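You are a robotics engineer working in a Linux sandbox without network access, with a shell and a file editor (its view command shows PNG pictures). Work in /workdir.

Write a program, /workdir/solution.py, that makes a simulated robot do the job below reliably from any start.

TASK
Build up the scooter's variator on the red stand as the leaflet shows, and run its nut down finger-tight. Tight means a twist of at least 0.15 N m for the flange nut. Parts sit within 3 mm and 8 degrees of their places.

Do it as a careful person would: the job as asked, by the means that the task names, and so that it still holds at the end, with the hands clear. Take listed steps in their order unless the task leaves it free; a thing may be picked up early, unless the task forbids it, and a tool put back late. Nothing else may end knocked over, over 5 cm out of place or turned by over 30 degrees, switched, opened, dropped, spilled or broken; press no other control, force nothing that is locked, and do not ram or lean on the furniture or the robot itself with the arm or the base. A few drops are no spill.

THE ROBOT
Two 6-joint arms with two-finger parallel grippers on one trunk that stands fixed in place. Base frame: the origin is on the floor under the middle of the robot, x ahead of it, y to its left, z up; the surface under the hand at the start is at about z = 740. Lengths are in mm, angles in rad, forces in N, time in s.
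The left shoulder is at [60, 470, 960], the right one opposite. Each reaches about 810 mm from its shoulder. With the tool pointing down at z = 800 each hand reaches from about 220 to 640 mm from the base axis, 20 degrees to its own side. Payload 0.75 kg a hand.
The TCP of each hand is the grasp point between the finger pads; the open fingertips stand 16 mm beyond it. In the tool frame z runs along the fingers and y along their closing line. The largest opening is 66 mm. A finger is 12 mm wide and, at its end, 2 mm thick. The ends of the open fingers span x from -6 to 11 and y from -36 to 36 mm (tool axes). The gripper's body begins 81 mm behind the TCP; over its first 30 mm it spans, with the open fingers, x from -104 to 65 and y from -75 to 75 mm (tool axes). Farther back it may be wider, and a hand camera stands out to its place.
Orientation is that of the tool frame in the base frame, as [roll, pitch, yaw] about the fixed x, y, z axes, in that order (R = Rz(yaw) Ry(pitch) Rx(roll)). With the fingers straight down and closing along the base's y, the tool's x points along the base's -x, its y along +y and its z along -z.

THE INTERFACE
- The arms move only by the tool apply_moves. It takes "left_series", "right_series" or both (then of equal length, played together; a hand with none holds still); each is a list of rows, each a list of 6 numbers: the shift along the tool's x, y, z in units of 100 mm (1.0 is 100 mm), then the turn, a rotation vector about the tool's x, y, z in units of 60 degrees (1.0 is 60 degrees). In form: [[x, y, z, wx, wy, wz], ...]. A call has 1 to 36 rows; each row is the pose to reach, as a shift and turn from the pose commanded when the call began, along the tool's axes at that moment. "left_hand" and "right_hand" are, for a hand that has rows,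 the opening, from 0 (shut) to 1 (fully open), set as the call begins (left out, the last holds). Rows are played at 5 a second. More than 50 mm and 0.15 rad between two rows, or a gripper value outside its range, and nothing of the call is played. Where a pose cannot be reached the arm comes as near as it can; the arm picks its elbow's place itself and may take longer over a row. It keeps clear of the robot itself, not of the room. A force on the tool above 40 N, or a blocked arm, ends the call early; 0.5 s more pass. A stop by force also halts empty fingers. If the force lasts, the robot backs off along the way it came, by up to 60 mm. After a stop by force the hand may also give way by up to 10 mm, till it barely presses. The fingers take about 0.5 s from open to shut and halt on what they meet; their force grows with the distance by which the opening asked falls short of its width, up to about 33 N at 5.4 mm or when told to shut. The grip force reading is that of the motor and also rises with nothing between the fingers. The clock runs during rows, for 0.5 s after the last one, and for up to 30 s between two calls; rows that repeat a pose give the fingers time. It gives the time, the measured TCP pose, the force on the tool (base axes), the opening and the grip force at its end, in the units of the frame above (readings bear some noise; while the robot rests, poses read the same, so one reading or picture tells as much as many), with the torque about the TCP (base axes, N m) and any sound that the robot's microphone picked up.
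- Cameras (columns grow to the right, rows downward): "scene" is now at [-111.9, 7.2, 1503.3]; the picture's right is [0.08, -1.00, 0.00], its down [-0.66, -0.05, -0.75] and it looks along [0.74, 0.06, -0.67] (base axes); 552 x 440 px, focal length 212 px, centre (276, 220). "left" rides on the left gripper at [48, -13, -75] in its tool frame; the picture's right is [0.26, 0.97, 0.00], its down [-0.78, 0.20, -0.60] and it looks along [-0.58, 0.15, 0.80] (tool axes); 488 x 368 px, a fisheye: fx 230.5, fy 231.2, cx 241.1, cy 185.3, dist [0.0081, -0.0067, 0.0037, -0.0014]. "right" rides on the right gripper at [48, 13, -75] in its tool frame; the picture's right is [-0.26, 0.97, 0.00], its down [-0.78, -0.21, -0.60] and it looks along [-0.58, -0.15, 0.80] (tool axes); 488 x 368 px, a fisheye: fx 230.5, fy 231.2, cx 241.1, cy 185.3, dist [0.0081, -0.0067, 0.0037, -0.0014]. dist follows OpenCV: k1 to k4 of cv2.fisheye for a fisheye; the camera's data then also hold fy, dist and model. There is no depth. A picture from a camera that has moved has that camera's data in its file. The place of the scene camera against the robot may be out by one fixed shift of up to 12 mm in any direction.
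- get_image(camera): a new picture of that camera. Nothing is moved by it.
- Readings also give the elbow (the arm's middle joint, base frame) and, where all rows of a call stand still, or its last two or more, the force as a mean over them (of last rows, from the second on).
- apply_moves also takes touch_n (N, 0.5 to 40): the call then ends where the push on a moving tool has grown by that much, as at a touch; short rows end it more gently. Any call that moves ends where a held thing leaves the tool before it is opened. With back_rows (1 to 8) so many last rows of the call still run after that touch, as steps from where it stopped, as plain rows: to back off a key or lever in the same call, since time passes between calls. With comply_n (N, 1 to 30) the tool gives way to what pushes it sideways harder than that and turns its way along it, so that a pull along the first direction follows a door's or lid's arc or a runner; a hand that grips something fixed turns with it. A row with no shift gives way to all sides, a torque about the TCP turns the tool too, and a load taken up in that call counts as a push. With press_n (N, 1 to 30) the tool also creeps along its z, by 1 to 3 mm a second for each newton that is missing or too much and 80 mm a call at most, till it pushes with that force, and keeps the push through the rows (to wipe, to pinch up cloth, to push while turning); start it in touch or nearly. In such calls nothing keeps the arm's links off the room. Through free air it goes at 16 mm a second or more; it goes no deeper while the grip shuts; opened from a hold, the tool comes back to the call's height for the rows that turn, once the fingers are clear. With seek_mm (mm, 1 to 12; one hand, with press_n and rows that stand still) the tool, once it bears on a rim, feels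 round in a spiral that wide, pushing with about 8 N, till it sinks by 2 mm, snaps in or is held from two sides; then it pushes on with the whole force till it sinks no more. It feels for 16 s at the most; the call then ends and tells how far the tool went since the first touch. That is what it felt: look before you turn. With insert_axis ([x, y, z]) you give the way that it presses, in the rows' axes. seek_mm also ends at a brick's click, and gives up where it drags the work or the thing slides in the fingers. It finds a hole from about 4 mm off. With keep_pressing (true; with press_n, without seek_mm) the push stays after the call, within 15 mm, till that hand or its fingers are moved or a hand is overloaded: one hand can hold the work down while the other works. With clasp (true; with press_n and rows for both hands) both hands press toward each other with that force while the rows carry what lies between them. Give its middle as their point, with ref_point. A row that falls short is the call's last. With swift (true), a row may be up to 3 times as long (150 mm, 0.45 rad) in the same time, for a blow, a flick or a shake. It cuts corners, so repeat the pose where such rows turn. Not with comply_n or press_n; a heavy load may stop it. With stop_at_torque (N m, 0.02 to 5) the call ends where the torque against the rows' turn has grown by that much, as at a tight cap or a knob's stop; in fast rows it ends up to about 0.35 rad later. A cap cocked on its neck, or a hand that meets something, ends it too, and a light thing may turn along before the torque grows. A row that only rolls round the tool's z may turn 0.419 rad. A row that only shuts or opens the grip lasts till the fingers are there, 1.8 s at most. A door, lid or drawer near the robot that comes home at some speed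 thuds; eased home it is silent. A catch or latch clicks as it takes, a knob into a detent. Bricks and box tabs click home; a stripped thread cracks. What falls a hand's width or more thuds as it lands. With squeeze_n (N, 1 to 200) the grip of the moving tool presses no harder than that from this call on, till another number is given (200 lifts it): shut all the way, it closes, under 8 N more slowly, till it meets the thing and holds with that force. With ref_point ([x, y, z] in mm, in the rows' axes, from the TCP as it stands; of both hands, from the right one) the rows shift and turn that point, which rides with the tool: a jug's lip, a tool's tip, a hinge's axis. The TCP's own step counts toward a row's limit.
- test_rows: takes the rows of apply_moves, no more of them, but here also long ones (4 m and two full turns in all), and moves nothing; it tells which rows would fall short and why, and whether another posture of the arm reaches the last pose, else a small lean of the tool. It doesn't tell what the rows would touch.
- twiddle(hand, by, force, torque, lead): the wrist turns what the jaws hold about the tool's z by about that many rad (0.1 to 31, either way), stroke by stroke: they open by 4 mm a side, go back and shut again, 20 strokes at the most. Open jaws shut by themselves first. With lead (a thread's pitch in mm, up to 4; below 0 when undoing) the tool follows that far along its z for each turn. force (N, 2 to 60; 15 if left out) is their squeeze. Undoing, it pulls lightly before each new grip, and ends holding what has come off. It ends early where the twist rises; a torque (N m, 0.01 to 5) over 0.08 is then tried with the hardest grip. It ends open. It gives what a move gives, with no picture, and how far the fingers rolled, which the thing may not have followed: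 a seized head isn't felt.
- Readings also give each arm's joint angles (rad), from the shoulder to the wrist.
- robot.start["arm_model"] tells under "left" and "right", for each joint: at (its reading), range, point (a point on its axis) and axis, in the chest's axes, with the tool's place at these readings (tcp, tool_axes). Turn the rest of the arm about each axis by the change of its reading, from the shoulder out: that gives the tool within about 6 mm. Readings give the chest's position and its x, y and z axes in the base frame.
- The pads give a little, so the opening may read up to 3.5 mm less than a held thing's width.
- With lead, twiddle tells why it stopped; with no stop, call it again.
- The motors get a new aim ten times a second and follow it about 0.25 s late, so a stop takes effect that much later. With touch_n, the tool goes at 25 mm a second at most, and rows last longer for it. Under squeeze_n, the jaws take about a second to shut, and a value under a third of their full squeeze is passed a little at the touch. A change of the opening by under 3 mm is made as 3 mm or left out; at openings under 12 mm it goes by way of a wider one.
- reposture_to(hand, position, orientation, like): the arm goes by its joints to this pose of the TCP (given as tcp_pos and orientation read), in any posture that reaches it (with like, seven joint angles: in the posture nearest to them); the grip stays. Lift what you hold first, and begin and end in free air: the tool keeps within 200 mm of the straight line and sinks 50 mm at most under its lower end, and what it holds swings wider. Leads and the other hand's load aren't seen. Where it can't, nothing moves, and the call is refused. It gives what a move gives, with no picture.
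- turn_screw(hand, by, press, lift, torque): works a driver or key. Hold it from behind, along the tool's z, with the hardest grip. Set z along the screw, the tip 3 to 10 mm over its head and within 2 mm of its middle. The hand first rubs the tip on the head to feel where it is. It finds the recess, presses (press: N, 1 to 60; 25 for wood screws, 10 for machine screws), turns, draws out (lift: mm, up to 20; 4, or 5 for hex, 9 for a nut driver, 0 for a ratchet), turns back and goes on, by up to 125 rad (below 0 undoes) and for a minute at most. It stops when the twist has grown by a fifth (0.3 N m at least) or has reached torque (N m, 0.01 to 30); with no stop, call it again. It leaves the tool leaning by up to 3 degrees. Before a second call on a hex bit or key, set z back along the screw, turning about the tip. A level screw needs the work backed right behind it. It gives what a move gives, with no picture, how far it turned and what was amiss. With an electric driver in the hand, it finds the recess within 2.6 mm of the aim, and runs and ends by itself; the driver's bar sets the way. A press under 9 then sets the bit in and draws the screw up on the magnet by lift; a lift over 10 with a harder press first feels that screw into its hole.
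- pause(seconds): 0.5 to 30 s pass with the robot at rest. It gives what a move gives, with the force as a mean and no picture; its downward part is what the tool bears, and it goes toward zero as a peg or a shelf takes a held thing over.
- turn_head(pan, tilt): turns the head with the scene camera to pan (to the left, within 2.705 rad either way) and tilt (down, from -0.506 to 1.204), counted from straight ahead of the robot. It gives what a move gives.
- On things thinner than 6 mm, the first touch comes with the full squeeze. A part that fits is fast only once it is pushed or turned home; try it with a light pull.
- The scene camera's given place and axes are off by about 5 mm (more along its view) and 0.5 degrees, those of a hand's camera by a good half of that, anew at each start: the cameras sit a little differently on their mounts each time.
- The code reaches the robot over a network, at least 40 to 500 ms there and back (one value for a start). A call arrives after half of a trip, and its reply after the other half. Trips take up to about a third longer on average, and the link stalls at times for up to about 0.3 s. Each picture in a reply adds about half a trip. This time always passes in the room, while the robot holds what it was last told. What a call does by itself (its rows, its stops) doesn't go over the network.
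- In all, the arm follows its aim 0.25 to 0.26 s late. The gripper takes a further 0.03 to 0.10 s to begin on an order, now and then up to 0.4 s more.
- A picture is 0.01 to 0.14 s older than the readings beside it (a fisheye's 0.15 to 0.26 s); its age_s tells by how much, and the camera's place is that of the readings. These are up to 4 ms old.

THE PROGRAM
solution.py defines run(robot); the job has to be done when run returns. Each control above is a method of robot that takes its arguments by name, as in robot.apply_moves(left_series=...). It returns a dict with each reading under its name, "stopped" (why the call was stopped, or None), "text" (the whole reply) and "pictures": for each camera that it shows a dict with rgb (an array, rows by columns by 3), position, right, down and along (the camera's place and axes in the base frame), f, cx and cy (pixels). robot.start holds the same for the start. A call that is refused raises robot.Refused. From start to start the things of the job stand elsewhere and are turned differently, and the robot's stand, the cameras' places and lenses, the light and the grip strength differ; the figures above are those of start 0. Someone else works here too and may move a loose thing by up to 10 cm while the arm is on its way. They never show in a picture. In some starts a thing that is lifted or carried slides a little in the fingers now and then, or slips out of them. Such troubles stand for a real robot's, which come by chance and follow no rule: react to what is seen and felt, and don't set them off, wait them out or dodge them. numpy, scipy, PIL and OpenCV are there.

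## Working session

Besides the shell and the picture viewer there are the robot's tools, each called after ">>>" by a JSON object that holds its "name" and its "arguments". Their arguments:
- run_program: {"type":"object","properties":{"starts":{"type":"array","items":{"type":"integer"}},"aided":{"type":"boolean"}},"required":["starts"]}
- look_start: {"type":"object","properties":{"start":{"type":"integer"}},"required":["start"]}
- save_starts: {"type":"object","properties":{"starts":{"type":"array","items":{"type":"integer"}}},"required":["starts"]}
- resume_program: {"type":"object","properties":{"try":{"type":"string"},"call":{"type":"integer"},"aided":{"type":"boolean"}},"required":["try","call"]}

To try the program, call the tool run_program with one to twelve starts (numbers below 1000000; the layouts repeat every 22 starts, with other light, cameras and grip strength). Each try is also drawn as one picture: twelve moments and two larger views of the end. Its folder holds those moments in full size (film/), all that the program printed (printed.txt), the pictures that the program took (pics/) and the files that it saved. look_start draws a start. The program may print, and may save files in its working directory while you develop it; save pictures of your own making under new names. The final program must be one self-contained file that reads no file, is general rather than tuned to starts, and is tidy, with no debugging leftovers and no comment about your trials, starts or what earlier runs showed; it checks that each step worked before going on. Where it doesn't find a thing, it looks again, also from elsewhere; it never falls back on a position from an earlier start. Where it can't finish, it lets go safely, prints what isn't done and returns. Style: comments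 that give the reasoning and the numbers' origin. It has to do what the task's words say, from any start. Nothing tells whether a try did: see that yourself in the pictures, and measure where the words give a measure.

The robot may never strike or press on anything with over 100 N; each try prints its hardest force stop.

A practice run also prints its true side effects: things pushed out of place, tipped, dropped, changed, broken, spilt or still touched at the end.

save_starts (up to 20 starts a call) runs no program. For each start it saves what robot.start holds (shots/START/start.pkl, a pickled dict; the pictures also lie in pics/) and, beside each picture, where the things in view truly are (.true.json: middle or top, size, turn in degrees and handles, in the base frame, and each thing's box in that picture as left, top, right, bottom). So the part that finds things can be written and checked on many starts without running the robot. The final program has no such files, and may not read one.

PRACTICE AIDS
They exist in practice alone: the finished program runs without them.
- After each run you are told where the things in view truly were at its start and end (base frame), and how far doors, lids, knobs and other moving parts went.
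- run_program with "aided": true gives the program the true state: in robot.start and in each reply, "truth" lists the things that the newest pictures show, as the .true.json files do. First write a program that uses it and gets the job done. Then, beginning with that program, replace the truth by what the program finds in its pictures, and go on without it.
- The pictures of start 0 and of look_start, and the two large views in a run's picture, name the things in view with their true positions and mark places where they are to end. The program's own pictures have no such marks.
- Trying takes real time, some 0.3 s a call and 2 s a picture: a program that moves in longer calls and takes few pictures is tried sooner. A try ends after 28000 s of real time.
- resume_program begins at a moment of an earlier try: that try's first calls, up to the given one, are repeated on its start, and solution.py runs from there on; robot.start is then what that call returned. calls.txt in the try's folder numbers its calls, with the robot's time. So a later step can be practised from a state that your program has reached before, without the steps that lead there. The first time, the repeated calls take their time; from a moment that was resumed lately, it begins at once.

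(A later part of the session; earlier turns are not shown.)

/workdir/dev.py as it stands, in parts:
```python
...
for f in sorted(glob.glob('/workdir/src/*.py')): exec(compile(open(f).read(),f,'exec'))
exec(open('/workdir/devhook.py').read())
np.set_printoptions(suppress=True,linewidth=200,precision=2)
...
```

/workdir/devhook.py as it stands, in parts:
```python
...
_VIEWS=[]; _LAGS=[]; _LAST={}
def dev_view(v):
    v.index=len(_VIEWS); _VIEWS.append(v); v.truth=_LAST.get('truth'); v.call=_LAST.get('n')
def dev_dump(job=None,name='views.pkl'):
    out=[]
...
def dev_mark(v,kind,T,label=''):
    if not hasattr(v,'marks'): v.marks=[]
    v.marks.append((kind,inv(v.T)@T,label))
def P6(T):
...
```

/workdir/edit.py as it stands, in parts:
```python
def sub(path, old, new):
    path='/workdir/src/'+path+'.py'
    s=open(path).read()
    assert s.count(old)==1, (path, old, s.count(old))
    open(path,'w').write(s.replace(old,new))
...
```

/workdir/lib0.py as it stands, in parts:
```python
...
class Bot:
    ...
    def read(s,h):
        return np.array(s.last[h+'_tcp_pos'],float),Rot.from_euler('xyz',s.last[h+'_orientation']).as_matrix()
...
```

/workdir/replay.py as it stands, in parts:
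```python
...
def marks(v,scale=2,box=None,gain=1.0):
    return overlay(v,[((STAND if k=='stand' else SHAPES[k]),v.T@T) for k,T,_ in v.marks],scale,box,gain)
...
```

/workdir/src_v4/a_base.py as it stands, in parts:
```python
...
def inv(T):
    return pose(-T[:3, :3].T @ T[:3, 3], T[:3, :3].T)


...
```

```bash
cd /workdir && cat src/j_job.py
```

```text
# ---------------------------------------------------------------- the job

class Worker:
    """Moves the arms about the bench and keeps the picture of the bench up to date."""

    def __init__(self, robot):
        self.robot = robot
        self.arms = [Arm(robot, hand) for hand in HANDS]
        self.bench = Bench()
        self.planner = Planner(self.bench, self.arms)
        self.sightings, self.stay, self.sweeps = [], 0, 0
        self.carried = None  # the part last taken, with its grasp

    # ------------------------------------------------------------ getting about

    def raised(self, arm, q, z):
        """The posture with the tool at least at height z, drawn in where the reach demands."""
        T = arm.at(q)
        inward = unit((SHOULDER[arm.hand] - T[:3, 3]) * [1, 1, 0])
        for back in range(0, 200, 4):
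            higher = arm.joints(pose(inward * back + UP * max(z - T[2, 3], 0)) @ T, -0.07)
            if higher is not None:
                return higher
        return q

    def route(self, arm, goal, opening):
        """Up, across by the joints and down again, as low as leaves 14 mm of room."""
        solids, opening = self.bench.solids(), max(opening, arm.width)

        def room(q):
            return self.bench.clearance(arm.at(q), opening, solids, arm.held)

        def between(a, b):
            n = int(np.abs((b - a) * [28, 28, 20, 10, 10, 7.5]).max()) + 1  # about 20 mm apart
            return [a + (b - a) * (i + 1) / n for i in range(n)]

        ends = arm.tool[2, 3], arm.at(goal)[2, 3]
        tight = min(room(arm.q), room(goal)) - 1
        best = (-np.inf, None)
        for z in [min(ends)] + list(np.arange(max(ends), max(max(ends), 960) + 1, 20)):
            a, b = self.raised(arm, arm.q, z), self.raised(arm, goal, z)
            lifts, across = between(arm.q, a) + between(b, goal), between(a, b)
            spare = min(min(map(room, across)) - 14, min(map(room, lifts)) - min(tight, 5))
            if spare > best[0]:
                best = spare, [a, b, goal]
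            if spare >= 0:
                break
        return best[1]

    def travel(self, arm, T, opening=None):
        goal = arm.joints(T)
        if goal is None:
            raise Trouble("a pose is out of reach")
        for other in self.arms:
            if other is not arm and norm((other.tool - T)[:2, 3]) < 380:
                self.park(other)
        for _ in range(3):
            if not arm.follow(self.route(arm, goal, opening or 0), opening=opening):
                arm.glide(shift(z=20) @ arm.tool)
            elif norm((arm.tool - T)[:3, 3]) < 25:
                print("   arrived", D6(gap(arm.tool, T))) if norm((arm.tool - T)[:3, 3]) > 6 else None  #D
                return
            print("   short", D6(gap(arm.tool, T)), arm.read, goal)  #D
        raise Trouble("the arm does not get to where it was sent")

    def park(self, arm):
        home = shift(300, arm.side * 440, 960) @ DOWN
        if norm((arm.tool - home)[:3, 3]) > 40:
            arm.follow(self.route(arm, arm.joints(home), 0))

    def viewpoint(self, arm, p, distance, lean=10, swing=0, off=15):
        """A free pose from which p shows, so many degrees from the tool's axis, before the fingers."""
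        sight = turn(unit(np.cross(UP, -arm.mount[:3, 3])) * off * DEG)[:3, 2]
        outward = heading(p - SHOULDER[arm.hand])
        solids = self.bench.solids()
        options = itertools.product((0, 30, 70), range(0, 60, 10), (0, 25, -25, 60, -60))
        for farther, more, aside in sorted(options, key=lambda o: o[0] + o[1] + abs(o[2]) / 2):
            T = rz(outward + (swing + aside) * DEG) @ ry(-(lean + more) * DEG) @ DOWN
            T = pose(p - carry(T, arm.mount[:3, 3] + (distance + farther) * sight)) @ T
            if arm.joints(T, 0.05) is not None and self.bench.clearance(T, 66, solids, arm.held) > 12:
                eye = carry(T, arm.mount[:3, 3])
                sightline = eye + np.outer(np.linspace(0, 1 - 25 / distance, 30), p - eye)
                if self.bench.stand is None or self.bench.from_stud(p) < RIM \
                        or self.bench.room(sightline, np.zeros(30), self.bench.assembly()) > 8:
                    return T
        return None

    def view_of(self, arm, p, distance, **options):
        T = self.viewpoint(arm, p, distance, **options)
        if T is None:
            return None
        self.travel(arm, T, opening=None if arm.held else 66)
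        return arm.look()

    # ------------------------------------------------------------ the stand and the calibration

    def fitted_solids(self):
        return self.bench.assembly()[1:]

    def sight(self, view, search=0.0):
        """The stand's pose as this picture shows it, or None; it also serves the calibration."""
        fit = sight_stand(view, self.bench.stand, self.fitted_solids(), search)
        print("  stand in", view.index, view.arm.hand, "%.2f" % fit.agree, fit.count, D6(gap(fit.T, self.bench.stand)))  #D
        dev_mark(view, "stand", fit.T)  #D
        if fit.agree < 0.55 or fit.count < 120:
            return None
        self.sightings.append(Sighting(view, fit, self.stay))
        return fit.T

    def recalibrate(self):
        self.bench.stand = calibrate(self.arms, self.sightings[:16] + self.sightings[16:][-16:])

    def sweep_bench(self):
        """Pictures of all the bench that the arms can reach, each time from other places."""
        views, n = [], self.sweeps
        self.sweeps += 1
        for arm in self.arms:
            for x, y in (290, 370), (450, 400), (600, 340), (610, 110), (440, 150), (300, 110):
                p = np.array([x + 30 * np.sin(2 * n), arm.side * (y + 40 * np.sin(n)), TABLE])
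                views.append(self.view_of(arm, p, 250, lean=5, swing=25 * np.sin(4 * n), off=8))
            self.park(arm)
        return [view for view in views if view]

    def find_stand(self, views):
        """Find the stand, and calibrate both arms on it."""
        fits = [(discover_stand(Colours(view)), view) for view in views]
        fits = [(fit.agree * min(fit.count / 700, 1), fit.T) for fit, _ in fits if fit]
        print("discover", [(round(s, 2), P6(T)) for s, T in fits])  #D
        if not fits or max(score for score, _ in fits) < 0.4:
            return False
        T = max(fits, key=lambda item: item[0])[1]
        self.bench.stand = shift(T[0, 3], T[1, 3], TABLE) @ rz(heading(T[:, 0]))
        # Views that differ in lean and roll tell the wrist's offsets apart.
        close = []
        for arm in self.arms:
            for distance, lean, swing in (190, 0, 75), (190, 35, 0), (190, 0, -75):
                close.append(self.view_of(arm, carry(self.bench.stand, 45 * UP), distance,
                                          lean=lean, swing=swing, off=5))
            self.park(arm)
        close = self.close_views = [view for view in close if view]
        seen = [(view, self.sight(view, 10 * DEG)) for view in close]
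        seen = [(view, T) for view, T in seen if T is not None]
        if {view.arm for view, _ in seen} != set(self.arms):
            self.sightings.clear()
            return False
        marks = [sum(likeness(view, MARKS, [T @ rz(k * PI / 3)], 0.8)[0] for view, T in seen)
                 for k in range(6)]
        print("marks", np.array(marks))  #D
        for sighting in self.sightings:
            sighting.seen = sighting.seen @ rz(np.argmax(marks) * PI / 3)
        self.recalibrate()
        # With the cameras placed better, the fits are made anew, and in the wide views too.
        self.sightings.clear()
        for view in close + views:
            if norm(view.eye - self.bench.stand[:3, 3]) < 340:
                self.sight(view.place(), 3 * DEG)
        self.recalibrate()
        return True

    # ------------------------------------------------------------ the loose parts

    def take_stock(self, views):
        pictures = [Colours(view.place()) for view in views]
        if not self.bench.fixtures:
            self.bench.find_leaflet(pictures)
        self.bench.chart(pictures)
        for kind in "plate", "boss":
            if not self.bench.seats(kind) and not self.candidates(kind):
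                note_steel_part(pictures, self.bench, kind)
        note_small_parts(pictures, self.bench)
        for colours in pictures:
            forget_missing(colours, self.bench)
        print([(p.kind or p.colour, p.p.round().tolist()) for p in self.bench.parts])  #D

    def get_to_know(self):
        for _ in range(3):
            views = self.sweep_bench()
            for arm in self.arms:
                arm.find_fingers([view for view in views if view.arm is arm])
            if self.find_stand([view.place() for view in views]):
                return self.take_stock(views + self.close_views)
        raise Trouble("the red stand was not found")

    def nearer_arm(self, p):
        return min(self.arms, key=lambda arm: norm((p - SHOULDER[arm.hand])[:2]))

    def examine(self, part):
        """Tell from close by what a part is and how it lies. False if it is not there."""
        bench, grey = self.bench, part.colour == "grey"
        kinds = [part.kind] if grey else [kind for kind in COLOUR if COLOUR[kind] == part.colour]
        arm, size = self.nearer_arm(part.p), SHAPES[kinds[0]].radius
        strayed = bench.from_stud(part.p) < RIM
        around, pictures, fits = [], [], []
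        for swing in 0, 65, -65:
            view = self.view_of(arm, part.p, 125 + size, swing=swing)
            if view is None:
                continue
            around.append(Colours(view))
            colours = around[-1].among(bench.assembly() * strayed)
            spots = [view.on_level(view.pixel(p), part.p[2])
                     for p, _, _ in patches(colours, bench, part.colour, part)]
            spots = [p for p in spots if norm(p - part.p) < size + 14] + [part.p] * (grey and strayed)
            if not spots:
                if pictures or strayed:
                    continue
                break
            pictures.append(colours)
            found = recognise(colours, kinds, min(spots, key=lambda p: norm(p - part.p)), bench)
            fits += distinct(found + ([track(colours, part.kind, part.T)] if part.kind else []), 4)
            if len(pictures) > 1:
                fits = [cross_check(pictures, fit) for fit in fits]
            fits = distinct(fits, 4)
            print("  examine", view.index, [(f.kind, "%.2f" % f.score, P6(f.T)) for f in fits[:2]])  #D
            dev_mark(view, fits[0].kind, fits[0].T, "%.2f" % fits[0].score)  #D
            lead = fits[0].score - max([fit.score for fit in fits[1:]] + [0])
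            # Steel mirrors, and near a board's edge the height is open: both need two pictures.
            plain = not grey and not strayed and len(bench.floors(part.p, size + 3)) == 1
            if (fits[0].score > 0.45 and lead > 0.04 if len(pictures) > 1 else
                    fits[0].score > 0.6 and lead > 0.1 and plain):
                break
        bench.parts.remove(part)
        if fits and fits[0].score > 0.25 and all(
                norm((fits[0].T - T)[:3, 3]) > 5 for _, T in bench.assembly()):
            part.kind, part.T = fits[0].kind, resting(pictures[-1].view, fits[0], bench)
            # The same thing may have been listed twice, from two sides.
            bench.parts = [other for other in bench.parts if other.colour != part.colour
                           or norm((other.p - part.p)[:2]) > 11] + [part]
        elif grey:
            bench.decoys.append(part.p)
        for colours in around:
            forget_missing(colours, bench)
        note_small_parts(around[-1:], bench)
        return part in bench.parts

    def check_hold(self, arm, kind, grasp):
        """Measure how the part sits in the fingers now. Returns the picture that showed it."""
        view = arm.look()
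        view.held = None
        colours, shape, expected = Colours(view.place()), SHAPES[kind], view.tool @ inv(grasp.T)
        # Faces that lie flat on the pads leave a part free only to slide and to swing between them.
        prior = spread((2.5, 0.8, 2.5), 10 if grasp.rough else (0.8, 10, 0.8), view.tool)

        def best(starts):
            return max((refit(colours, kind, T, prior, (5, 4, 3, 3, 2, 2)) for T in starts),
                       key=lambda fit: fit.score)

        fit = best([expected, sweep(view, shape, expected, 0.05, 1.5)[0]])
        if fit.score < 0.45:  # it may have slid along the pads, or swung between them
            moves = [shift(x, 0, z) @ pose(PAD) @ ry(angle * DEG) @ pose(-PAD)
                     for x in (-4, 0, 4) for z in (0, 5) for angle in (-20, 0, 20)]
            slid = best([view.tool @ move @ inv(grasp.T) for move in moves])
            fit = slid if slid.score > fit.score + 0.1 else fit
        print("  hold", view.index, "w %.1f" % arm.width, "%.2f %.2f %d" % (fit.score, fit.agree, fit.count), D6(gap(inv(view.tool) @ fit.T, inv(grasp.T))))  #D
        dev_mark(view, kind, fit.T, "hold %.2f" % fit.score)  #D
        if fit.score > 0.3:
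            grasp.T = inv(fit.T) @ view.tool
        arm.held = view.held = shape, inv(grasp.T)
        return view.place()

    def take(self, part, arm, grasp, opening):
        """Pick a part up. False if it was no longer where it had been seen, or did not come."""
        strayed = self.bench.from_stud(part.p) < RIM
        lift = max(ENTRY[part.kind] * strayed, 30)
        self.travel(arm, part.T @ grasp.T @ shift(z=-30), opening)
        colours = Colours(arm.look()).among(self.bench.assembly() * strayed)
        fit = track(colours, part.kind, part.T)
        print("  pre-grasp", colours.view.index, "%.2f" % fit.score, D6(gap(fit.T, part.T)))  #D
        dev_mark(colours.view, part.kind, fit.T, "pre %.2f" % fit.score)  #D
        if fit.score > 0.3:
            part.T = fit.T
        elif part.failures < 2:  # a part that stays put but shows badly is taken all the same
            return False
        T = part.T @ grasp.T
        for back in 14, 0:
            arm.glide(T @ shift(z=-back), spacing=5)
            arm.settle(T @ shift(z=-back))
        print("  at grasp", D6(gap(inv(T) @ arm.tool, np.eye(4))))  #D
        # Closing draws the part to the middle, but leaves it as it lay in the other directions.
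        off = inv(T) @ arm.tool
        grasp.T = grasp.T @ shift(off[0, 3], 0, off[2, 3])
        arm.grip(0)
        if grasp.holds(arm.width):
            arm.glide(shift(z=lift) @ T, spacing=6)
            if grasp.holds(arm.width):
                self.bench.parts.remove(part)
                self.carried = part, grasp
                self.check_hold(arm, part.kind, grasp)
                return True
            if arm.width > 4:
                arm.glide(shift(z=3) @ T, spacing=6, free=False)
        print(f"the {part.kind} is not in the fingers as planned")
        part.misses.append(T)
        self.let_go(arm, max(opening, arm.width + 6))
        return False

    def let_go(self, arm, opening, away=30):
        arm.held = None
        arm.grip(opening)
        arm.withdraw(arm.tool @ shift(z=-away))

    def lay(self, arm, keep_clear=()):
        """Set the held part down on the mat, as near to the way it goes in as can be."""
        part, grasp = self.carried
        spots, solids = self.planner.spots(arm, part, keep_clear), self.bench.solids()
        T = self.planner.laying(arm, part, grasp, spots, solids)[1]
        if not spots:
            raise Trouble(f"there is no place to put the {part.kind}")
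        if T is None:  # it sits askew in the fingers, and has to settle as it will
            T = pose(spots[0]) @ DOWN @ inv(grasp.T)
            T = shift(z=max(foot(SHAPES[part.kind], T) + TABLE - T[2, 3], 17)) @ T
        self.planner.shunned.append(T[:2, 3])  # till the place has proved good
        self.travel(arm, shift(z=22) @ T @ grasp.T)
        self.check_hold(arm, part.kind, grasp)
        arm.glide(shift(z=3) @ T @ grasp.T, spacing=5)
        arm.press(2, 7)
        part.T, part.laid = arm.tool @ inv(grasp.T), part.laid + 1
        part.failures, part.misses = 0, []
        if part.p[2] - foot(SHAPES[part.kind], part.T) > TABLE + 12:
            raise Trouble(f"the {part.kind} does not get down to the mat")
        self.planner.shunned.pop()
        print("  laid", P6(part.T), "foot %.1f" % (part.p[2] - foot(SHAPES[part.kind], part.T)), "lean %.0f" % lean(arm.tool))  #D
        self.let_go(arm, arm.width + 10)
        self.bench.parts.append(part)

    def clear_away(self, part, keep_clear):
        """Move a part that is in the way to a free place."""
        if part in self.bench.parts and self.examine(part):
            plan = self.planner.plan(part, False, keep_clear)
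            if plan and self.take(part, *plan[:3]):
                self.lay(plan[0], keep_clear)
            else:
                part.failures += 1

    def candidates(self, kind):
        found = [part for part in self.bench.parts
                 if part.kind == kind or part.kind is None and part.colour == COLOUR[kind]]
        return sorted(found, key=lambda part: (part.failures, self.bench.from_stud(part.p) > RIM,
                                               -part.laid, part.kind is None, part.p[0]))

    def fetch(self, kind):
        """Get a part into a hand, held so that it can be built in. Returns arm and grasp."""
        for _ in range(16):
            if not self.candidates(kind):
                raise Trouble(f"no {kind} is in sight")
            part = self.candidates(kind)[0]
            if not self.examine(part) or part.kind != kind:
                continue
            plan = self.planner.plan(part)
            if plan and self.take(part, *plan[:3]):
                arm, grasp, _, direct = plan
                if direct and self.planner.seating(arm, kind, grasp, self.bench.solids())[0] < np.inf:
                    return arm, grasp
                self.lay(arm)
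                continue
            part.failures += 1
            if plan is None and part.failures > 3:
                break
            if plan is None and part.failures > 1:  # its neighbours may leave the fingers no room
                for other in [other for other in self.bench.parts if other is not part]:
                    if norm(other.p - part.p) < other.solid[0].radius + part.solid[0].radius + 25:
                        self.clear_away(other, [part.p[:2]])
        raise Trouble(f"the {kind} could not be picked up")
```

```bash
cd /workdir && cat src/k_steps.py
```

```text
STEPS = ("boss", 1), ("roller", 6), ("plate", 1), ("slide", 3), ("nut", 1)  # as on the leaflet
# Where a part is tried in turn (tool x and y, mm). The camera judges x worst, along its view.
SEARCH = (0, 0), (0, 0), (1.8, 0), (-1.8, 0), (0, 1.6), (0, -1.6), (3.5, 0), (-3.5, 0)
SKIRT = STAND.points[np.linalg.norm(STAND.points[:, :2], axis=1) > 61][::3]  # foot and rim


class Fitter(Worker):
    """Builds the variator."""

    goal = None  # the place chosen for the stand

    # ------------------------------------------------------------ bringing the stand near

    def track_of(self, start, goal):
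        """The points that the stand's skirt passes on the straight way between two places."""
        ways = np.linspace(start, goal, 14) - self.bench.stand[:2, 3]
        return np.concatenate([carry(shift(*way) @ self.bench.stand, SKIRT) for way in ways])

    def board_room(self, start, goal):
        gaps = ndimage.distance_transform_edt(self.bench.heights == TABLE) * CELL
        cells = np.round((self.track_of(start, goal)[:, :2] - GRID[0, 0]) / CELL).astype(int).clip(0)
        return np.percentile(gaps[cells[:, 0], cells[:, 1]], 0.3)

    def working_place(self):
        """Where both arms reach all round the stud with the hand upright, clear of the boards.

        The slides go in farthest out and have to be upright, so their side is favoured.
        """
        side = np.sign(sum(part.p[1] for part in self.candidates("slide")))
        places = [np.array([x, y], float) for x in (335, 345, 355, 365) for y in range(-30, 31, 6)]
        return min(places, key=lambda p: abs(p[0] - 338) / 10 + abs(p[1] - 18 * side) / 5
                   - min(self.board_room(p, p), 10))

    def next_stop(self):
        """The working place, or a place beside it where a board's corner bars the straight way."""
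        here = self.bench.stand[:2, 3]
        if here[0] < self.goal[0] + 25:
            return self.goal
        return min((self.goal + (0, aside) for aside in range(-96, 97, 8)),
                   key=lambda p: abs(p[1] - self.goal[1]) - 10 * min(self.board_room(here, p), 15))

    def stud_grasp(self, goal):
        """An arm and a grasp low on the stud that hold for the whole way to goal."""
        here, solids = self.bench.stand, self.bench.solids()
        move = shift(*(goal - here[:2, 3]) * 1.15)
        best = np.inf, None, None
        for cost, arm, grasp in self.planner.picks(here, grasps("stand")):
            T = here @ grasp.T
            # Pulled across the pads the round stud creeps out, so a pad's face should push it.
            across = norm(np.cross(T[:3, 1], unit(move[:3, 3])))
            cost += posture_cost(arm, move @ T, 30) + 100 * across ** 2
            if cost < best[0]:
                cost += room_cost(self.bench.clearance(T, 28, solids) - 1)
                best = min(best, (cost, arm, T), key=lambda option: option[0])
        return best[1:]

    def drag(self, goal):
        arm, T = self.stud_grasp(goal)
        if arm is None:
            raise Trouble("the stand is out of reach")
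        print("drag", arm.hand, goal, "lean %.0f" % lean(T))  #D
        G = inv(self.bench.stand) @ T
        self.travel(arm, T @ shift(z=-55), 28)
        seen = self.sight(arm.look(), 2 * DEG)
        if seen is None:
            return
        T = seen @ G
        for back in 25, 0:
            arm.glide(T @ shift(z=-back), spacing=6)
            arm.settle(T @ shift(z=-back), 1.5)
        arm.grip(0)
        start, way = arm.tool, np.r_[goal - seen[:2, 3], 0]
        # The stand takes some 13 N to slide. The arm gives under that, most of all round its
        # shoulder, so the aim runs ahead by a lead that is corrected after each leg.
        outward = unit((start[:3, 3] - SHOULDER[arm.hand]) * [1, 1, 0])
        lead, last = 22 * unit(way) - 14 * (unit(way) @ outward) * outward + 2 * UP, start
        for gone in [*np.arange(15, norm(way) - 10, 35), norm(way)]:
            if not 7 < arm.width < 14:
                break
            aim = pose(gone * unit(way) + lead) @ start
            arm.follow(arm.line(aim, last, spacing=6), free=False)
            behind = (gone * unit(way) - (arm.tool - start)[:3, 3]) * [1, 1, 0]
            print("  drag behind", behind, arm.reply[arm.hand + "_wrist_force"], D6(gap(arm.tool, start)))  #D
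            if arm.reply["stopped"] or norm(behind) > 22:  # something is in the way
                break
            lead, last = lead + 0.7 * behind, aim
        arm.command_known = False  # anchoring the command anew takes the strain off the arm
        self.bench.stand = pose((arm.tool - start)[:3, 3] * [1, 1, 0]) @ self.bench.stand
        self.let_go(arm, 30, 60)

    def seek_stand(self, view):
        """The best fit of a stand that may have gone some way and turned."""
        known, screens = self.bench.stand, self.fitted_solids()
        fit = sight_stand(view, known, screens, 10 * DEG)
        if fit.agree > 0.75:
            return fit
        fits = [sight_stand(view, known @ rz(a * DEG), screens, 10 * DEG)
                for a in (-32, -16, 16, 32)]
        anew = discover_stand(Colours(view))
        if anew:
            T = max((anew.T @ rz(k * PI / 3) for k in range(6)), key=lambda T:
                    likeness(view, MARKS, [T], 0.8)[0] - 0.15 * norm(gap(T, known)[3:]))
            fits.append(sight_stand(view, T, screens, 2 * DEG))
        return max([fit] + fits, key=lambda fit: fit.agree)

    def relocate_stand(self):
        """Find the stand again after it has moved."""
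        self.stay += 1
        for distance in 175, 260, 330:
            for arm in sorted(self.arms, key=lambda arm: norm((arm.tool - self.bench.stand)[:3, 3])):
                view = self.view_of(arm, carry(self.bench.stand, 45 * UP), distance, off=8)
                if view is None:
                    continue
                fit = self.seek_stand(view)
                if fit.agree > 0.55:
                    self.bench.stand = fit.T
                    if self.sight(view) is not None:
                        return self.recalibrate()
        raise Trouble("the red stand was lost from sight")

    def bring_stand_near(self):
        """No hand reaches down upright over the stand where it is put, so slide it nearer."""
        if self.goal is None:
            self.goal = self.working_place()
        for _ in range(8):
            # Once parts are in, a little creeping under the pushes is let pass.
            if self.bench.from_stud(np.r_[self.goal, 0]) < (25 if self.bench.fitted else 11):
                return
            stop = self.next_stop()
            track = self.track_of(self.bench.stand[:2, 3], stop)
            blocking = [part for part in self.bench.parts
                        if part.failures < 3 and self.bench.from_stud(part.p) > RIM
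                        and part.solid[0].distance(carry(inv(part.T), track)).min() < 10]
            print("goal", self.goal, stop, "blocking", [(p.kind, p.p.round()) for p in blocking])  #D
            for part in blocking:
                self.clear_away(part, [self.goal, stop])
            if not blocking:
                self.drag(stop)
                self.relocate_stand()
        raise Trouble("the stand could not be brought within reach")

    # ------------------------------------------------------------ looking at the work

    def stand_in(self, view):
        """The stand's pose as a hand close over it sees it; what is hidden is taken as known."""
        bench, behind = self.bench, copy.copy(view)
        behind.screens = view.screens + self.fitted_solids()
        prior = spread((2, 2, 1), (0.3, 0.3, 0.6))
        fit = fit_edges([behind], STAND, bench.stand, prior, (5, 4, 3, 2, 2))
        if fit.agree < 0.7:
            found = sweep(behind, STAND, bench.stand, 2.5 * DEG)[0]
            starts = [pose(view.on_level(view.pixel(found[:3, 3]), TABLE), bench.stand[:3, :3])]
            starts += [pose(aside) @ bench.stand for aside in ring(3.5, 0, 6)]
            other = max((fit_edges([behind], STAND, T, spread((3, 3, 1), (0.3, 0.3, 2)))
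                         for T in starts), key=lambda fit: fit.agree)
            fit = other if other.agree > fit.agree + 0.1 else fit
        print("  stand in", view.index, view.arm.hand, "%.2f" % fit.agree, fit.count, D6(gap(fit.T, bench.stand)))  #D
        dev_mark(view, "stand", fit.T)  #D
        if fit.agree < 0.4 and fit.count > 40:
            raise Trouble("the stand is no longer where it was")
        # The stand creeps when it is pushed. The first 1.5 mm may as well be the arm's own error.
        d = gap(fit.T, bench.stand) * [1, 1, 0, 0, 0, 1]
        crept = 1 - 1.5 / max(norm(d[:2]), 1.5) if fit.agree > 0.7 else 0
        bench.stand = nudge(bench.stand, d * max(0.5 * min(fit.count / 400, 1), crept))
        return fit.T

    def work_picture(self, view):
        """A picture of the stand, placed by the stand itself so that the arm's errors drop out."""
        seen = self.stand_in(view)
        view, move = copy.copy(view), self.bench.stand @ inv(seen)
        view.T, view.screens = move @ view.T, [(shape, move @ T) for shape, T in view.screens]
        return Colours(view), self.bench.stand

    def measure(self, kind, seat, pictures):
        """The fit of a part at its seat, and its pose in the stand's frame."""
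        others = [(STAND, np.eye(4))] + [(SHAPES[other], T) for other, T in self.bench.fitted
                                         if T is not seat]
        placed = []
        for colours, stand in pictures:
            placed.append(colours.among([]))
            view = placed[-1].view
            view.T = inv(stand) @ view.T
            view.screens = [(shape, inv(stand) @ T) for shape, T in view.screens] + others
        fits = []
        # A wide search may catch on the edges beside a part, so it has to be clearly better.
        for prior, spans, doubt in ((spread(1.2, 4), (3, 3, 2, 2), 0),
                                    (spread(2.5, 6), (6, 5, 4, 3, 3, 2, 2), 0.03)):
            fit = fit_edges([colours.view for colours in placed], SHAPES[kind], seat, prior, spans)
            each = [refit(colours, kind, fit.T, spread(0.5, 1), (2, 2)) for colours in placed]
            fit.score = np.average([one.score for one in each],
                                   weights=[one.count + 1 for one in each]) - doubt
            fits.append(fit)
        fit = max(fits, key=lambda fit: fit.score)
        for colours, one in zip(placed, each):  #D
            dev_mark(_VIEWS[colours.view.index], kind, _VIEWS[colours.view.index].T @ inv(colours.view.T) @ fit.T, "seat %.2f" % one.score)  #D
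        return fit

    def sits_well(self, kind, seat, fit):
        """The task allows 3 mm and 8 degrees; the plate must also leave room for the slides."""
        off = gap(inv(seat) @ fit.T, np.eye(4))
        angles = off[3:5] if kind in ("boss", "roller", "nut") else off[3:]
        print("  seat", kind, "%.2f %.2f %d" % (fit.score, fit.agree, fit.count), P6(fit.T), D6(off))  #D
        return (fit.score > 0.33 and np.abs(off[:3]).max() < 2.8
                and norm(angles) < (2 if kind == "plate" else 6.5) * DEG)

    def inspect(self, arm, kind, seats):
        """Check some seats from two sides, or from four when in doubt. True if all is well.

        A part that does not sit well is listed as loose again, so that it is built in anew.
        """
        bench, pictures = self.bench, []
        middle = np.mean([seat[:3, 3] for seat in seats], 0)
        for tilt, swings in (22, (-55, 45)), (0, (-130, 110)):  # slanting views tell the height
            for swing in swings:
                view = self.view_of(arm, carry(bench.stand, middle), 145, lean=tilt, swing=swing, off=8)
                if view is not None:
                    pictures.append(self.work_picture(view))
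            fits = [(seat, self.measure(kind, seat, pictures)) for seat in seats if pictures]
            wrong = [(seat, fit) for seat, fit in fits if not self.sits_well(kind, seat, fit)]
            if not wrong:
                return True
        for seat, fit in wrong:
            print(f"a {kind} does not sit well")
            bench.fitted = [item for item in bench.fitted if item[1] is not seat]
            if fit.score > 0.33:
                bench.parts.append(Part(COLOUR[kind], bench.stand @ fit.T, kind))
        note_small_parts([colours for colours, _ in pictures], bench)
        return False

    # ------------------------------------------------------------ building in

    def aim(self, arm, kind, grasp, seat):
        """The tool's pose with the held part in its seat, from one picture of both."""
        place = self.stand_in(self.check_hold(arm, kind, grasp)) @ seat
        T = place @ grasp.T
        if kind == "nut" and lean(T) < 8:  # the wrist turns it, so the hand has to be upright
            T = pose(place[:3, 3]) @ upright(-T[:3, 2]) @ pose(-place[:3, 3]) @ T
        if arm.joints(T, -0.05) is None or lean(T) > LEAN[kind] + 8:
            raise Trouble(f"the {kind} has turned in the fingers")
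        return T

    def height(self, arm, T):
        return (arm.tool - T)[2, 3]

    def feel_in(self, arm, kind, grasp, seat, top, coax=None):
        """Lower a part into the opening that it meets at this height over its seat.

        Where it lands on the rim, it is lifted, measured again and tried a little aside.
        Returns the tool's pose with the part in its seat.
        """
        for aside in [(x, y) for x, y in SEARCH if kind != "roller" or x == 0]:
            T = self.aim(arm, kind, grasp, seat) @ shift(*aside)
            sunk = top - 4.5
            if kind == "roller":  # the fingertips, too thick for the channel, stop on its walls
                sunk = max(5.2, TABLE + WALLS - carry(T, TIPS)[:, 2].min() + 2)
            arm.glide(shift(z=top + 4) @ T, spacing=3)
            arm.settle(shift(z=top + 4) @ T, 0.9)
            over = gap(arm.tool, T)  #D
            arm.glide(shift(z=sunk - 3.5) @ T, spacing=2.5, free=False)
            print("  feel", aside, "over", D6(over), "then", D6(gap(arm.tool, T)), "top %.1f" % top, arm.reply[arm.hand + "_wrist_force"])  #D
            if coax and self.height(arm, T) > sunk - 1.5:
                coax()
                print("  coaxed", (arm.tool - T)[:3, 3])  #D
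            if self.height(arm, T) < sunk:
                return T
            arm.glide(shift(z=top + 10) @ T)
        raise Trouble(f"the {kind} does not go in")

    def thread_on(self, arm, kind, grasp, seat, coax=None):
        top = STUD_TOP + foot(SHAPES[kind], seat) - seat[2, 3]
        return self.feel_in(arm, kind, grasp, seat, top, coax)

    def fit_boss(self, arm, grasp, seat):
        T = self.thread_on(arm, "boss", grasp, seat)
        # The fingertips stay over the pulley's hub (40 mm high); the boss slides the rest.
        tips = carry(T, TIPS)[:, 2].mean() - TABLE
        arm.glide(shift(z=max(44 - tips, 3)) @ T, spacing=5, free=False)
        print("  down", D6(gap(arm.tool, T)), arm.reply[arm.hand + "_wrist_force"])  #D

    def fit_roller(self, arm, grasp, seat):
        # Its underside meets the top of the channel's walls 7 mm over the seat.
        self.feel_in(arm, "roller", grasp, seat, 7)

    def fit_plate(self, arm, grasp, seat):
        T = self.thread_on(arm, "plate", grasp, seat)
        arm.glide(shift(z=10) @ T, spacing=4, free=False)
        # More of the stand shows from here, to turn the notches onto the ribs by.
        T = self.aim(arm, "plate", grasp, seat)
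        arm.glide(shift(z=5) @ T, spacing=3, free=False)
        arm.glide(T, spacing=3, free=False)
        print("  down", D6(gap(arm.tool, T)), arm.reply[arm.hand + "_wrist_force"])  #D

    def fit_slide(self, arm, grasp, seat):
        # Its lower end meets the top of the rib 9 mm over the seat.
        T = self.feel_in(arm, "slide", grasp, seat, 9, lambda: arm.press(6, 6))
        arm.press(10, 10)
        print("  down", D6(gap(arm.tool, T)), arm.reply[arm.hand + "_wrist_force"])  #D

    def fit_nut(self, arm, grasp, seat):
        def twirl():
            """Turned to and fro under a light push, the nut finds the stud's plain tip."""
            first = -1.4 * np.sign(arm.read[5])
            for angle in first, -first:
                arm.roll(angle, 0.1, press_n=4, stop_at_torque=0.2)

        self.thread_on(arm, "nut", grasp, seat, twirl)
        arm.roll(2 * PI, 0.1, press_n=4, stop_at_torque=0.2)

    def build_in(self, kind):
        arm, grasp = self.fetch(kind)
        seat = self.planner.seating(arm, kind, grasp, self.bench.solids())[1]
        self.travel(arm, shift(z=ENTRY[kind]) @ self.bench.stand @ seat @ grasp.T)
        getattr(self, "fit_" + kind)(arm, grasp, seat)
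        self.bench.fitted.append((kind, seat))
        if kind == "nut":
            return
        arm.held = None
        arm.grip(grasp.width + (5 if kind == "roller" else 8))
        arm.withdraw(shift(z=40) @ arm.tool @ shift(z=-10))
        self.inspect(arm, kind, [seat])

    # ------------------------------------------------------------ running the nut down

    def nut_in(self, arm, height):
        """The nut's pose as the open hand round it sees it, and its height: the old, if unclear."""
        view = arm.look()
        stand, colours = self.stand_in(view), Colours(view)
        flats = heading((inv(stand) @ view.tool)[:, 0])
        fit = max((refit(colours, "nut", stand @ shift(z=z) @ rz(flats + angle * DEG),
                         spread((0.4, 0.4, 3), (1, 1, 10)))
                   for z in range(73, 86, 3) for angle in (-20, 0, 20)), key=lambda fit: fit.score)
        T = inv(stand) @ fit.T
        print("  nut %.2f" % fit.score, P6(T))  #D
        dev_mark(view, "nut", fit.T)  #D
        height = T[2, 3] if fit.score > 0.5 else height
        return pose(carry(stand, height * UP)) @ rz(heading(fit.T[:, 0])), height

    def grip_nut(self, arm, nut, aside):
        """Shut the fingers on two flats, their tips 1.5 mm over the flange, the wrist wound back."""
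        holds = [nut @ rz(k * PI / 3) @ DOWN @ shift(-aside, 0, -13.2) for k in range(6)]
        holds = [T for T in holds if arm.joints(T, 0.05) is not None]
        if not holds:
            raise Trouble("the nut is out of reach")
        T = min(holds, key=lambda T: arm.joints(T)[5])
        arm.follow([arm.joints(T)])
        arm.settle(T)
        arm.grip(0)
        if arm.width < 14:  # the bare stud is 12 mm thick
            self.bench.fitted.pop()
            raise Trouble("the nut is not on the stud")

    def run_nut_down(self):
        """Stroke by stroke of the wrist, 1.25 mm a turn, till it has twice stopped on the twist."""
        top = self.bench.stand @ shift(z=95)
        arm = min(self.arms, key=lambda arm: norm((arm.tool - top)[:3, 3]))
        arm.held, stops, stopped, height = None, 0, False, 80
        if norm((arm.tool - top)[:2, 3]) > 8:
            for above in 25, 0:
                self.travel(arm, shift(z=above) @ pose(top[:3, 3]) @ DOWN, 44)
        for _ in range(20):
            arm.grip(34)
            nut, height = self.nut_in(arm, height)
            # The nut's middle is 79 mm up where the thread takes it, and 72 mm on the hub.
            stops += stopped and height < 75.5
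            if stops == 2:
                return self.let_go(arm, 40, 70)
            if stopped:  # a slow short stroke asks for more; past 0.5 rad the pads would jump
                self.grip_nut(arm, nut, 2)
                arm.roll(0.4, 0.02, stop_at_torque=0.28)
            else:
                self.grip_nut(arm, nut, 0)
                arm.roll(2 * PI, 0.1, stop_at_torque=0.18, **{"press_n": 4} if height > 78.5 else {})
            stopped = "torque" in (arm.reply["stopped"] or "")
            print("  stroke", "q5 %.2f" % arm.read[5], "w %.1f" % arm.width, arm.reply[arm.hand + "_torque"], stopped)  #D
            if stopped and height > 77:  # it binds far from home: ease it, never force it
                arm.roll(-1.5, 0.1)
                stopped = False
        raise Trouble("the nut does not get tight")

    # ------------------------------------------------------------ the whole job

    def rise(self):
        """Lift the hands straight out of whatever they are at."""
        for arm in self.arms:
            if not arm.held and arm.width < 30:
                arm.grip(arm.width + 6)
            arm.withdraw(arm.at(self.raised(arm, arm.q, TABLE + 150)))

    def recover(self):
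        """After a mishap nothing is taken as known: empty the hands and look at all again."""
        self.rise()
        self.relocate_stand()
        for arm in self.arms:
            if arm.held:
                self.lay(arm)
        views = [self.view_of(arm, carry(self.bench.stand, 45 * UP), 170, off=8) for arm in self.arms]
        self.take_stock([view for view in views if view] + self.sweep_bench())

    def do_step(self, kind, count):
        bench, upset = self.bench, False
        for _ in range(count + 7):
            try:
                if upset:
                    self.recover()
                upset = False
                if len(bench.seats(kind)) < count:
                    self.bring_stand_near()
                    self.build_in(kind)
                    dev_save(self, "%s%d" % (kind, len(bench.seats(kind)))) if kind != "nut" else None  #D
                if len(bench.seats(kind)) < count:
                    continue
                if kind == "nut":
                    return self.run_nut_down()
                # Each part was checked as it went in, but a later one may have jogged it.
                if count == 1 or self.inspect(self.nearer_arm(bench.stand[:3, 3]), kind, bench.seats(kind)):
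                    return
            except (Trouble, self.robot.Refused) as trouble:
                print(trouble)
                upset = True
        raise Trouble(f"the {kind} step kept going wrong")

    def stand_back(self):
        self.rise()
        for arm in self.arms:
            if arm.held:
                self.lay(arm)
            self.park(arm)


def run(robot):
    robot = Counter(robot)  #D
    fitter, left = Fitter(robot), dict(STEPS)
    try:
        fitter.get_to_know()
        dev_save(fitter, "survey")  #D
        for kind, count in STEPS:
            fitter.do_step(kind, count)
            del left[kind]
    except Exception as error:
        __import__("traceback").print_exc()  #D
        print(f"stopping: {error}")
    try:
        fitter.stand_back()
    except Exception as error:
        print(f"the hands could not be drawn back: {error}")
    dev_dump()  #D
    print("not done: " + ", ".join(left) if left else "the variator is built and its nut is tight")
```

```bash
cd /workdir && cp -r src src_v5 && cat edit.py dev.py && python3 - <<'E'
import re
s=open('devhook.py').read()
s=s.replace("""    v.index=len(_VIEWS); _VIEWS.append(v); v.truth=_LAST.get('truth'); v.call=_LAST.get('n')
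""","""    v.index=len(_VIEWS); v.truth=_LAST.get('truth'); v.call=_LAST.get('n'); v.marks=[]
    r=copy.copy(v); r.rgb=r.grains=r.screens=r.fingers=None; r.picture=dict(v.picture,rgb=np.asarray(v.picture['rgb'],np.uint8)); _VIEWS.append(r)
""")
s=s.replace("""    if not hasattr(v,'marks'): v.marks=[]
    v.marks.append""","""    v.marks.append""")
open('devhook.py','w').write(s)
exec(open('edit.py').read())
sub('k_steps.py','''dev_mark(_VIEWS[colours.view.index], kind, _VIEWS[colours.view.index].T @ inv(colours.view.T) @ fit.T, "seat %.2f" % one.score)''','''dev_mark(colours.view, kind, fit.T, "seat %.2f" % one.score)''')
E
ls shots | wc -l; ls runs | tail -20; ls shots/1000 shots/1000/pics; df -h /workdir | tail -1
```

```text
def sub(path, old, new):
    path='/workdir/src/'+path+'.py'
    s=open(path).read()
    assert s.count(old)==1, (path, old, s.count(old))
    open(path,'w').write(s.replace(old,new))
def between(path, start, end, new):
    path='/workdir/src/'+path+'.py'
    s=open(path).read()
    assert s.count(start)==1, (path, start, s.count(start))
    i=s.index(start); j=s.index(end,i+1) if end else len(s)
    open(path,'w').write(s[:i]+new+s[j:])
import glob,pickle,json,sys,time
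for f in sorted(glob.glob('/workdir/src/*.py')): exec(compile(open(f).read(),f,'exec'))
exec(open('/workdir/devhook.py').read())
np.set_printoptions(suppress=True,linewidth=200,precision=2)
def camT(p):
    u,_,v=np.linalg.svd(np.c_[p['right'],p['down'],p['along']]); return pose(p['position'],u@v)
def overlay(view,items,scale=2,box=None,gain=1.0):
    im=cv2.resize(np.clip(view.rgb*gain,0,255).astype(np.uint8),None,fx=scale,fy=scale,interpolation=cv2.INTER_CUBIC)
    for k,(shape,T) in enumerate(items):
        pts,_=view.edges(shape,T)
        for uv in (view.pixel(carry(T,pts))+0.5)*scale-0.5:
            cv2.circle(im,(int(uv[0]*16),int(uv[1]*16)),10,[(255,0,255),(255,0,0),(0,0,255),(0,255,255)][k%4],-1,cv2.LINE_AA,4)
    if box is not None:
        c,r=box; c=(np.array(c)*scale).astype(int); r=int(r*scale)
        im=cv2.copyMakeBorder(im,2*r,2*r,2*r,2*r,0); c=np.clip(c,-r,[im.shape[1]-3*r-2*r+r,im.shape[0]-3*r-2*r+r])+2*r; im=im[c[1]-r:c[1]+r,c[0]-r:c[0]+r]
    return im
def save(ims,cols=2,out='/tmp/m.png',rot=True,labels=None):
    H=max(i.shape[0] for i in ims);W=max(i.shape[1] for i in ims)
    rows=(len(ims)+cols-1)//cols; M=np.zeros((rows*H,cols*W,3),np.uint8)
    for k,i in enumerate(ims):
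        i=np.ascontiguousarray(i[::-1,::-1] if rot else i)
        if labels is not None: cv2.putText(i,str(labels[k]),(3,12),0,0.42,(255,255,255),1,cv2.LINE_AA)
        M[k//cols*H:k//cols*H+i.shape[0],k%cols*W:k%cols*W+i.shape[1]]=i
    cv2.imwrite(out,M[...,::-1])
def refine(make,params,obs,free,spans=(4,3,2,2,1.5),prior=None,psig=2.0):
    """obs: list of [views, T]; params dict -> jointly refined with the poses. make(params, spacing-frozen)"""
    names=list(free); p0=dict(params)
    prior=spread(20,10) if prior is None else prior
    T0=[o[1].copy() for o in obs]
    for span in spans:
        sh=make(params); alt=[]
        for n in names:
            for eps in (0.01,-0.01):
                q=dict(params); q[n]+=eps; s2=make(q)
                if len(s2.points)==len(sh.points): break
            alt.append((s2,eps))
        N=len(names)+6*len(obs); Js=[];rs=[];ws=[]
        for k,(views,T) in enumerate(obs):
          for v in views:
            eye=carry(inv(T),v.eye); allp,allt=sh.edges(eye); pts,tan=v.edges(sh,T)
            if len(pts)==0: continue
            idx=np.argmin(np.linalg.norm(allp[None]-pts[:,None],axis=2)+np.linalg.norm(allt[None]-tan[:,None],axis=2),1)
            w=carry(T,pts); uv,nr=v.across(w,tan@T[:3,:3].T); off,cl=v.find_edges(uv,nr,span)
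            push=np.stack([((v.pixel(w+0.1*e)-uv)*nr).sum(1)/0.1 for e in np.eye(3)],1)
            J=np.zeros((len(pts),N)); J[:,len(names)+6*k:len(names)+6*k+6]=np.c_[push,np.cross(w-T[:3,3],push)]
            for j,(s2,eps) in enumerate(alt):
                e2=s2.edges(eye)[0]
                if len(e2)==len(allp): J[:,j]=(((e2[idx]-pts)/eps@T[:3,:3].T)*push).sum(1)
            Js.append(J);rs.append(off);ws.append(cl)
        J,r,cl=map(np.concatenate,(Js,rs,ws)); P=np.zeros((N,N)); g=np.zeros(N)
        for j,n in enumerate(names): P[j,j]=psig**-2; g[j]=p0[n]-params[n]
        for k,o in enumerate(obs): s=slice(len(names)+6*k,len(names)+6*k+6); P[s,s]=prior[k] if isinstance(prior,list) else prior; g[s]=gap(T0[k],o[1])
        d=np.zeros(N)
        for _ in range(5):
            w=cl/(1+((r-J@d)/(0.2*span+0.1))**2)**2/0.49; H=J.T@(J*w[:,None])+P; d=np.linalg.solve(H,J.T@(w*r)+P@g)
        params=dict(params)
        for j,n in enumerate(names): params[n]+=d[j]
        for k,o in enumerate(obs): o[1]=nudge(o[1],d[len(names)+6*k:len(names)+6*k+6])
    sd=np.sqrt(np.diag(np.linalg.inv(H)))
    print(', '.join('%s=%.2f(%.2f)'%(n,params[n],sd[j]) for j,n in enumerate(names)),'agree %.2f'%((cl*(abs(r-J@d)<0.8)).mean()))
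    return params
45
021_start67
021_start81
022_start67
023_start101
023_start90
024_start111
024_start118
024_start123
025_start114
025_start122
025_start127
025_start128
026_start110
026_start113
026_start115
026_start116
026_start117
027_start110
027_start113
027_start116
shots/1000:
pics
start.pkl

shots/1000/pics:
000_left.json
000_left.png
000_left.true.json
000_right.json
000_right.png
000_right.true.json
000_scene.json
000_scene.png
000_scene.true.json
/dev/vda        252G  4.5G   77G   6% /Traceback (most recent call last):
  File "<stdin>", line 11, in <module>
  File "<string>", line 3, in sub
FileNotFoundError: [Errno 2] No such file or directory: '/workdir/src/k_steps.py.py'
```

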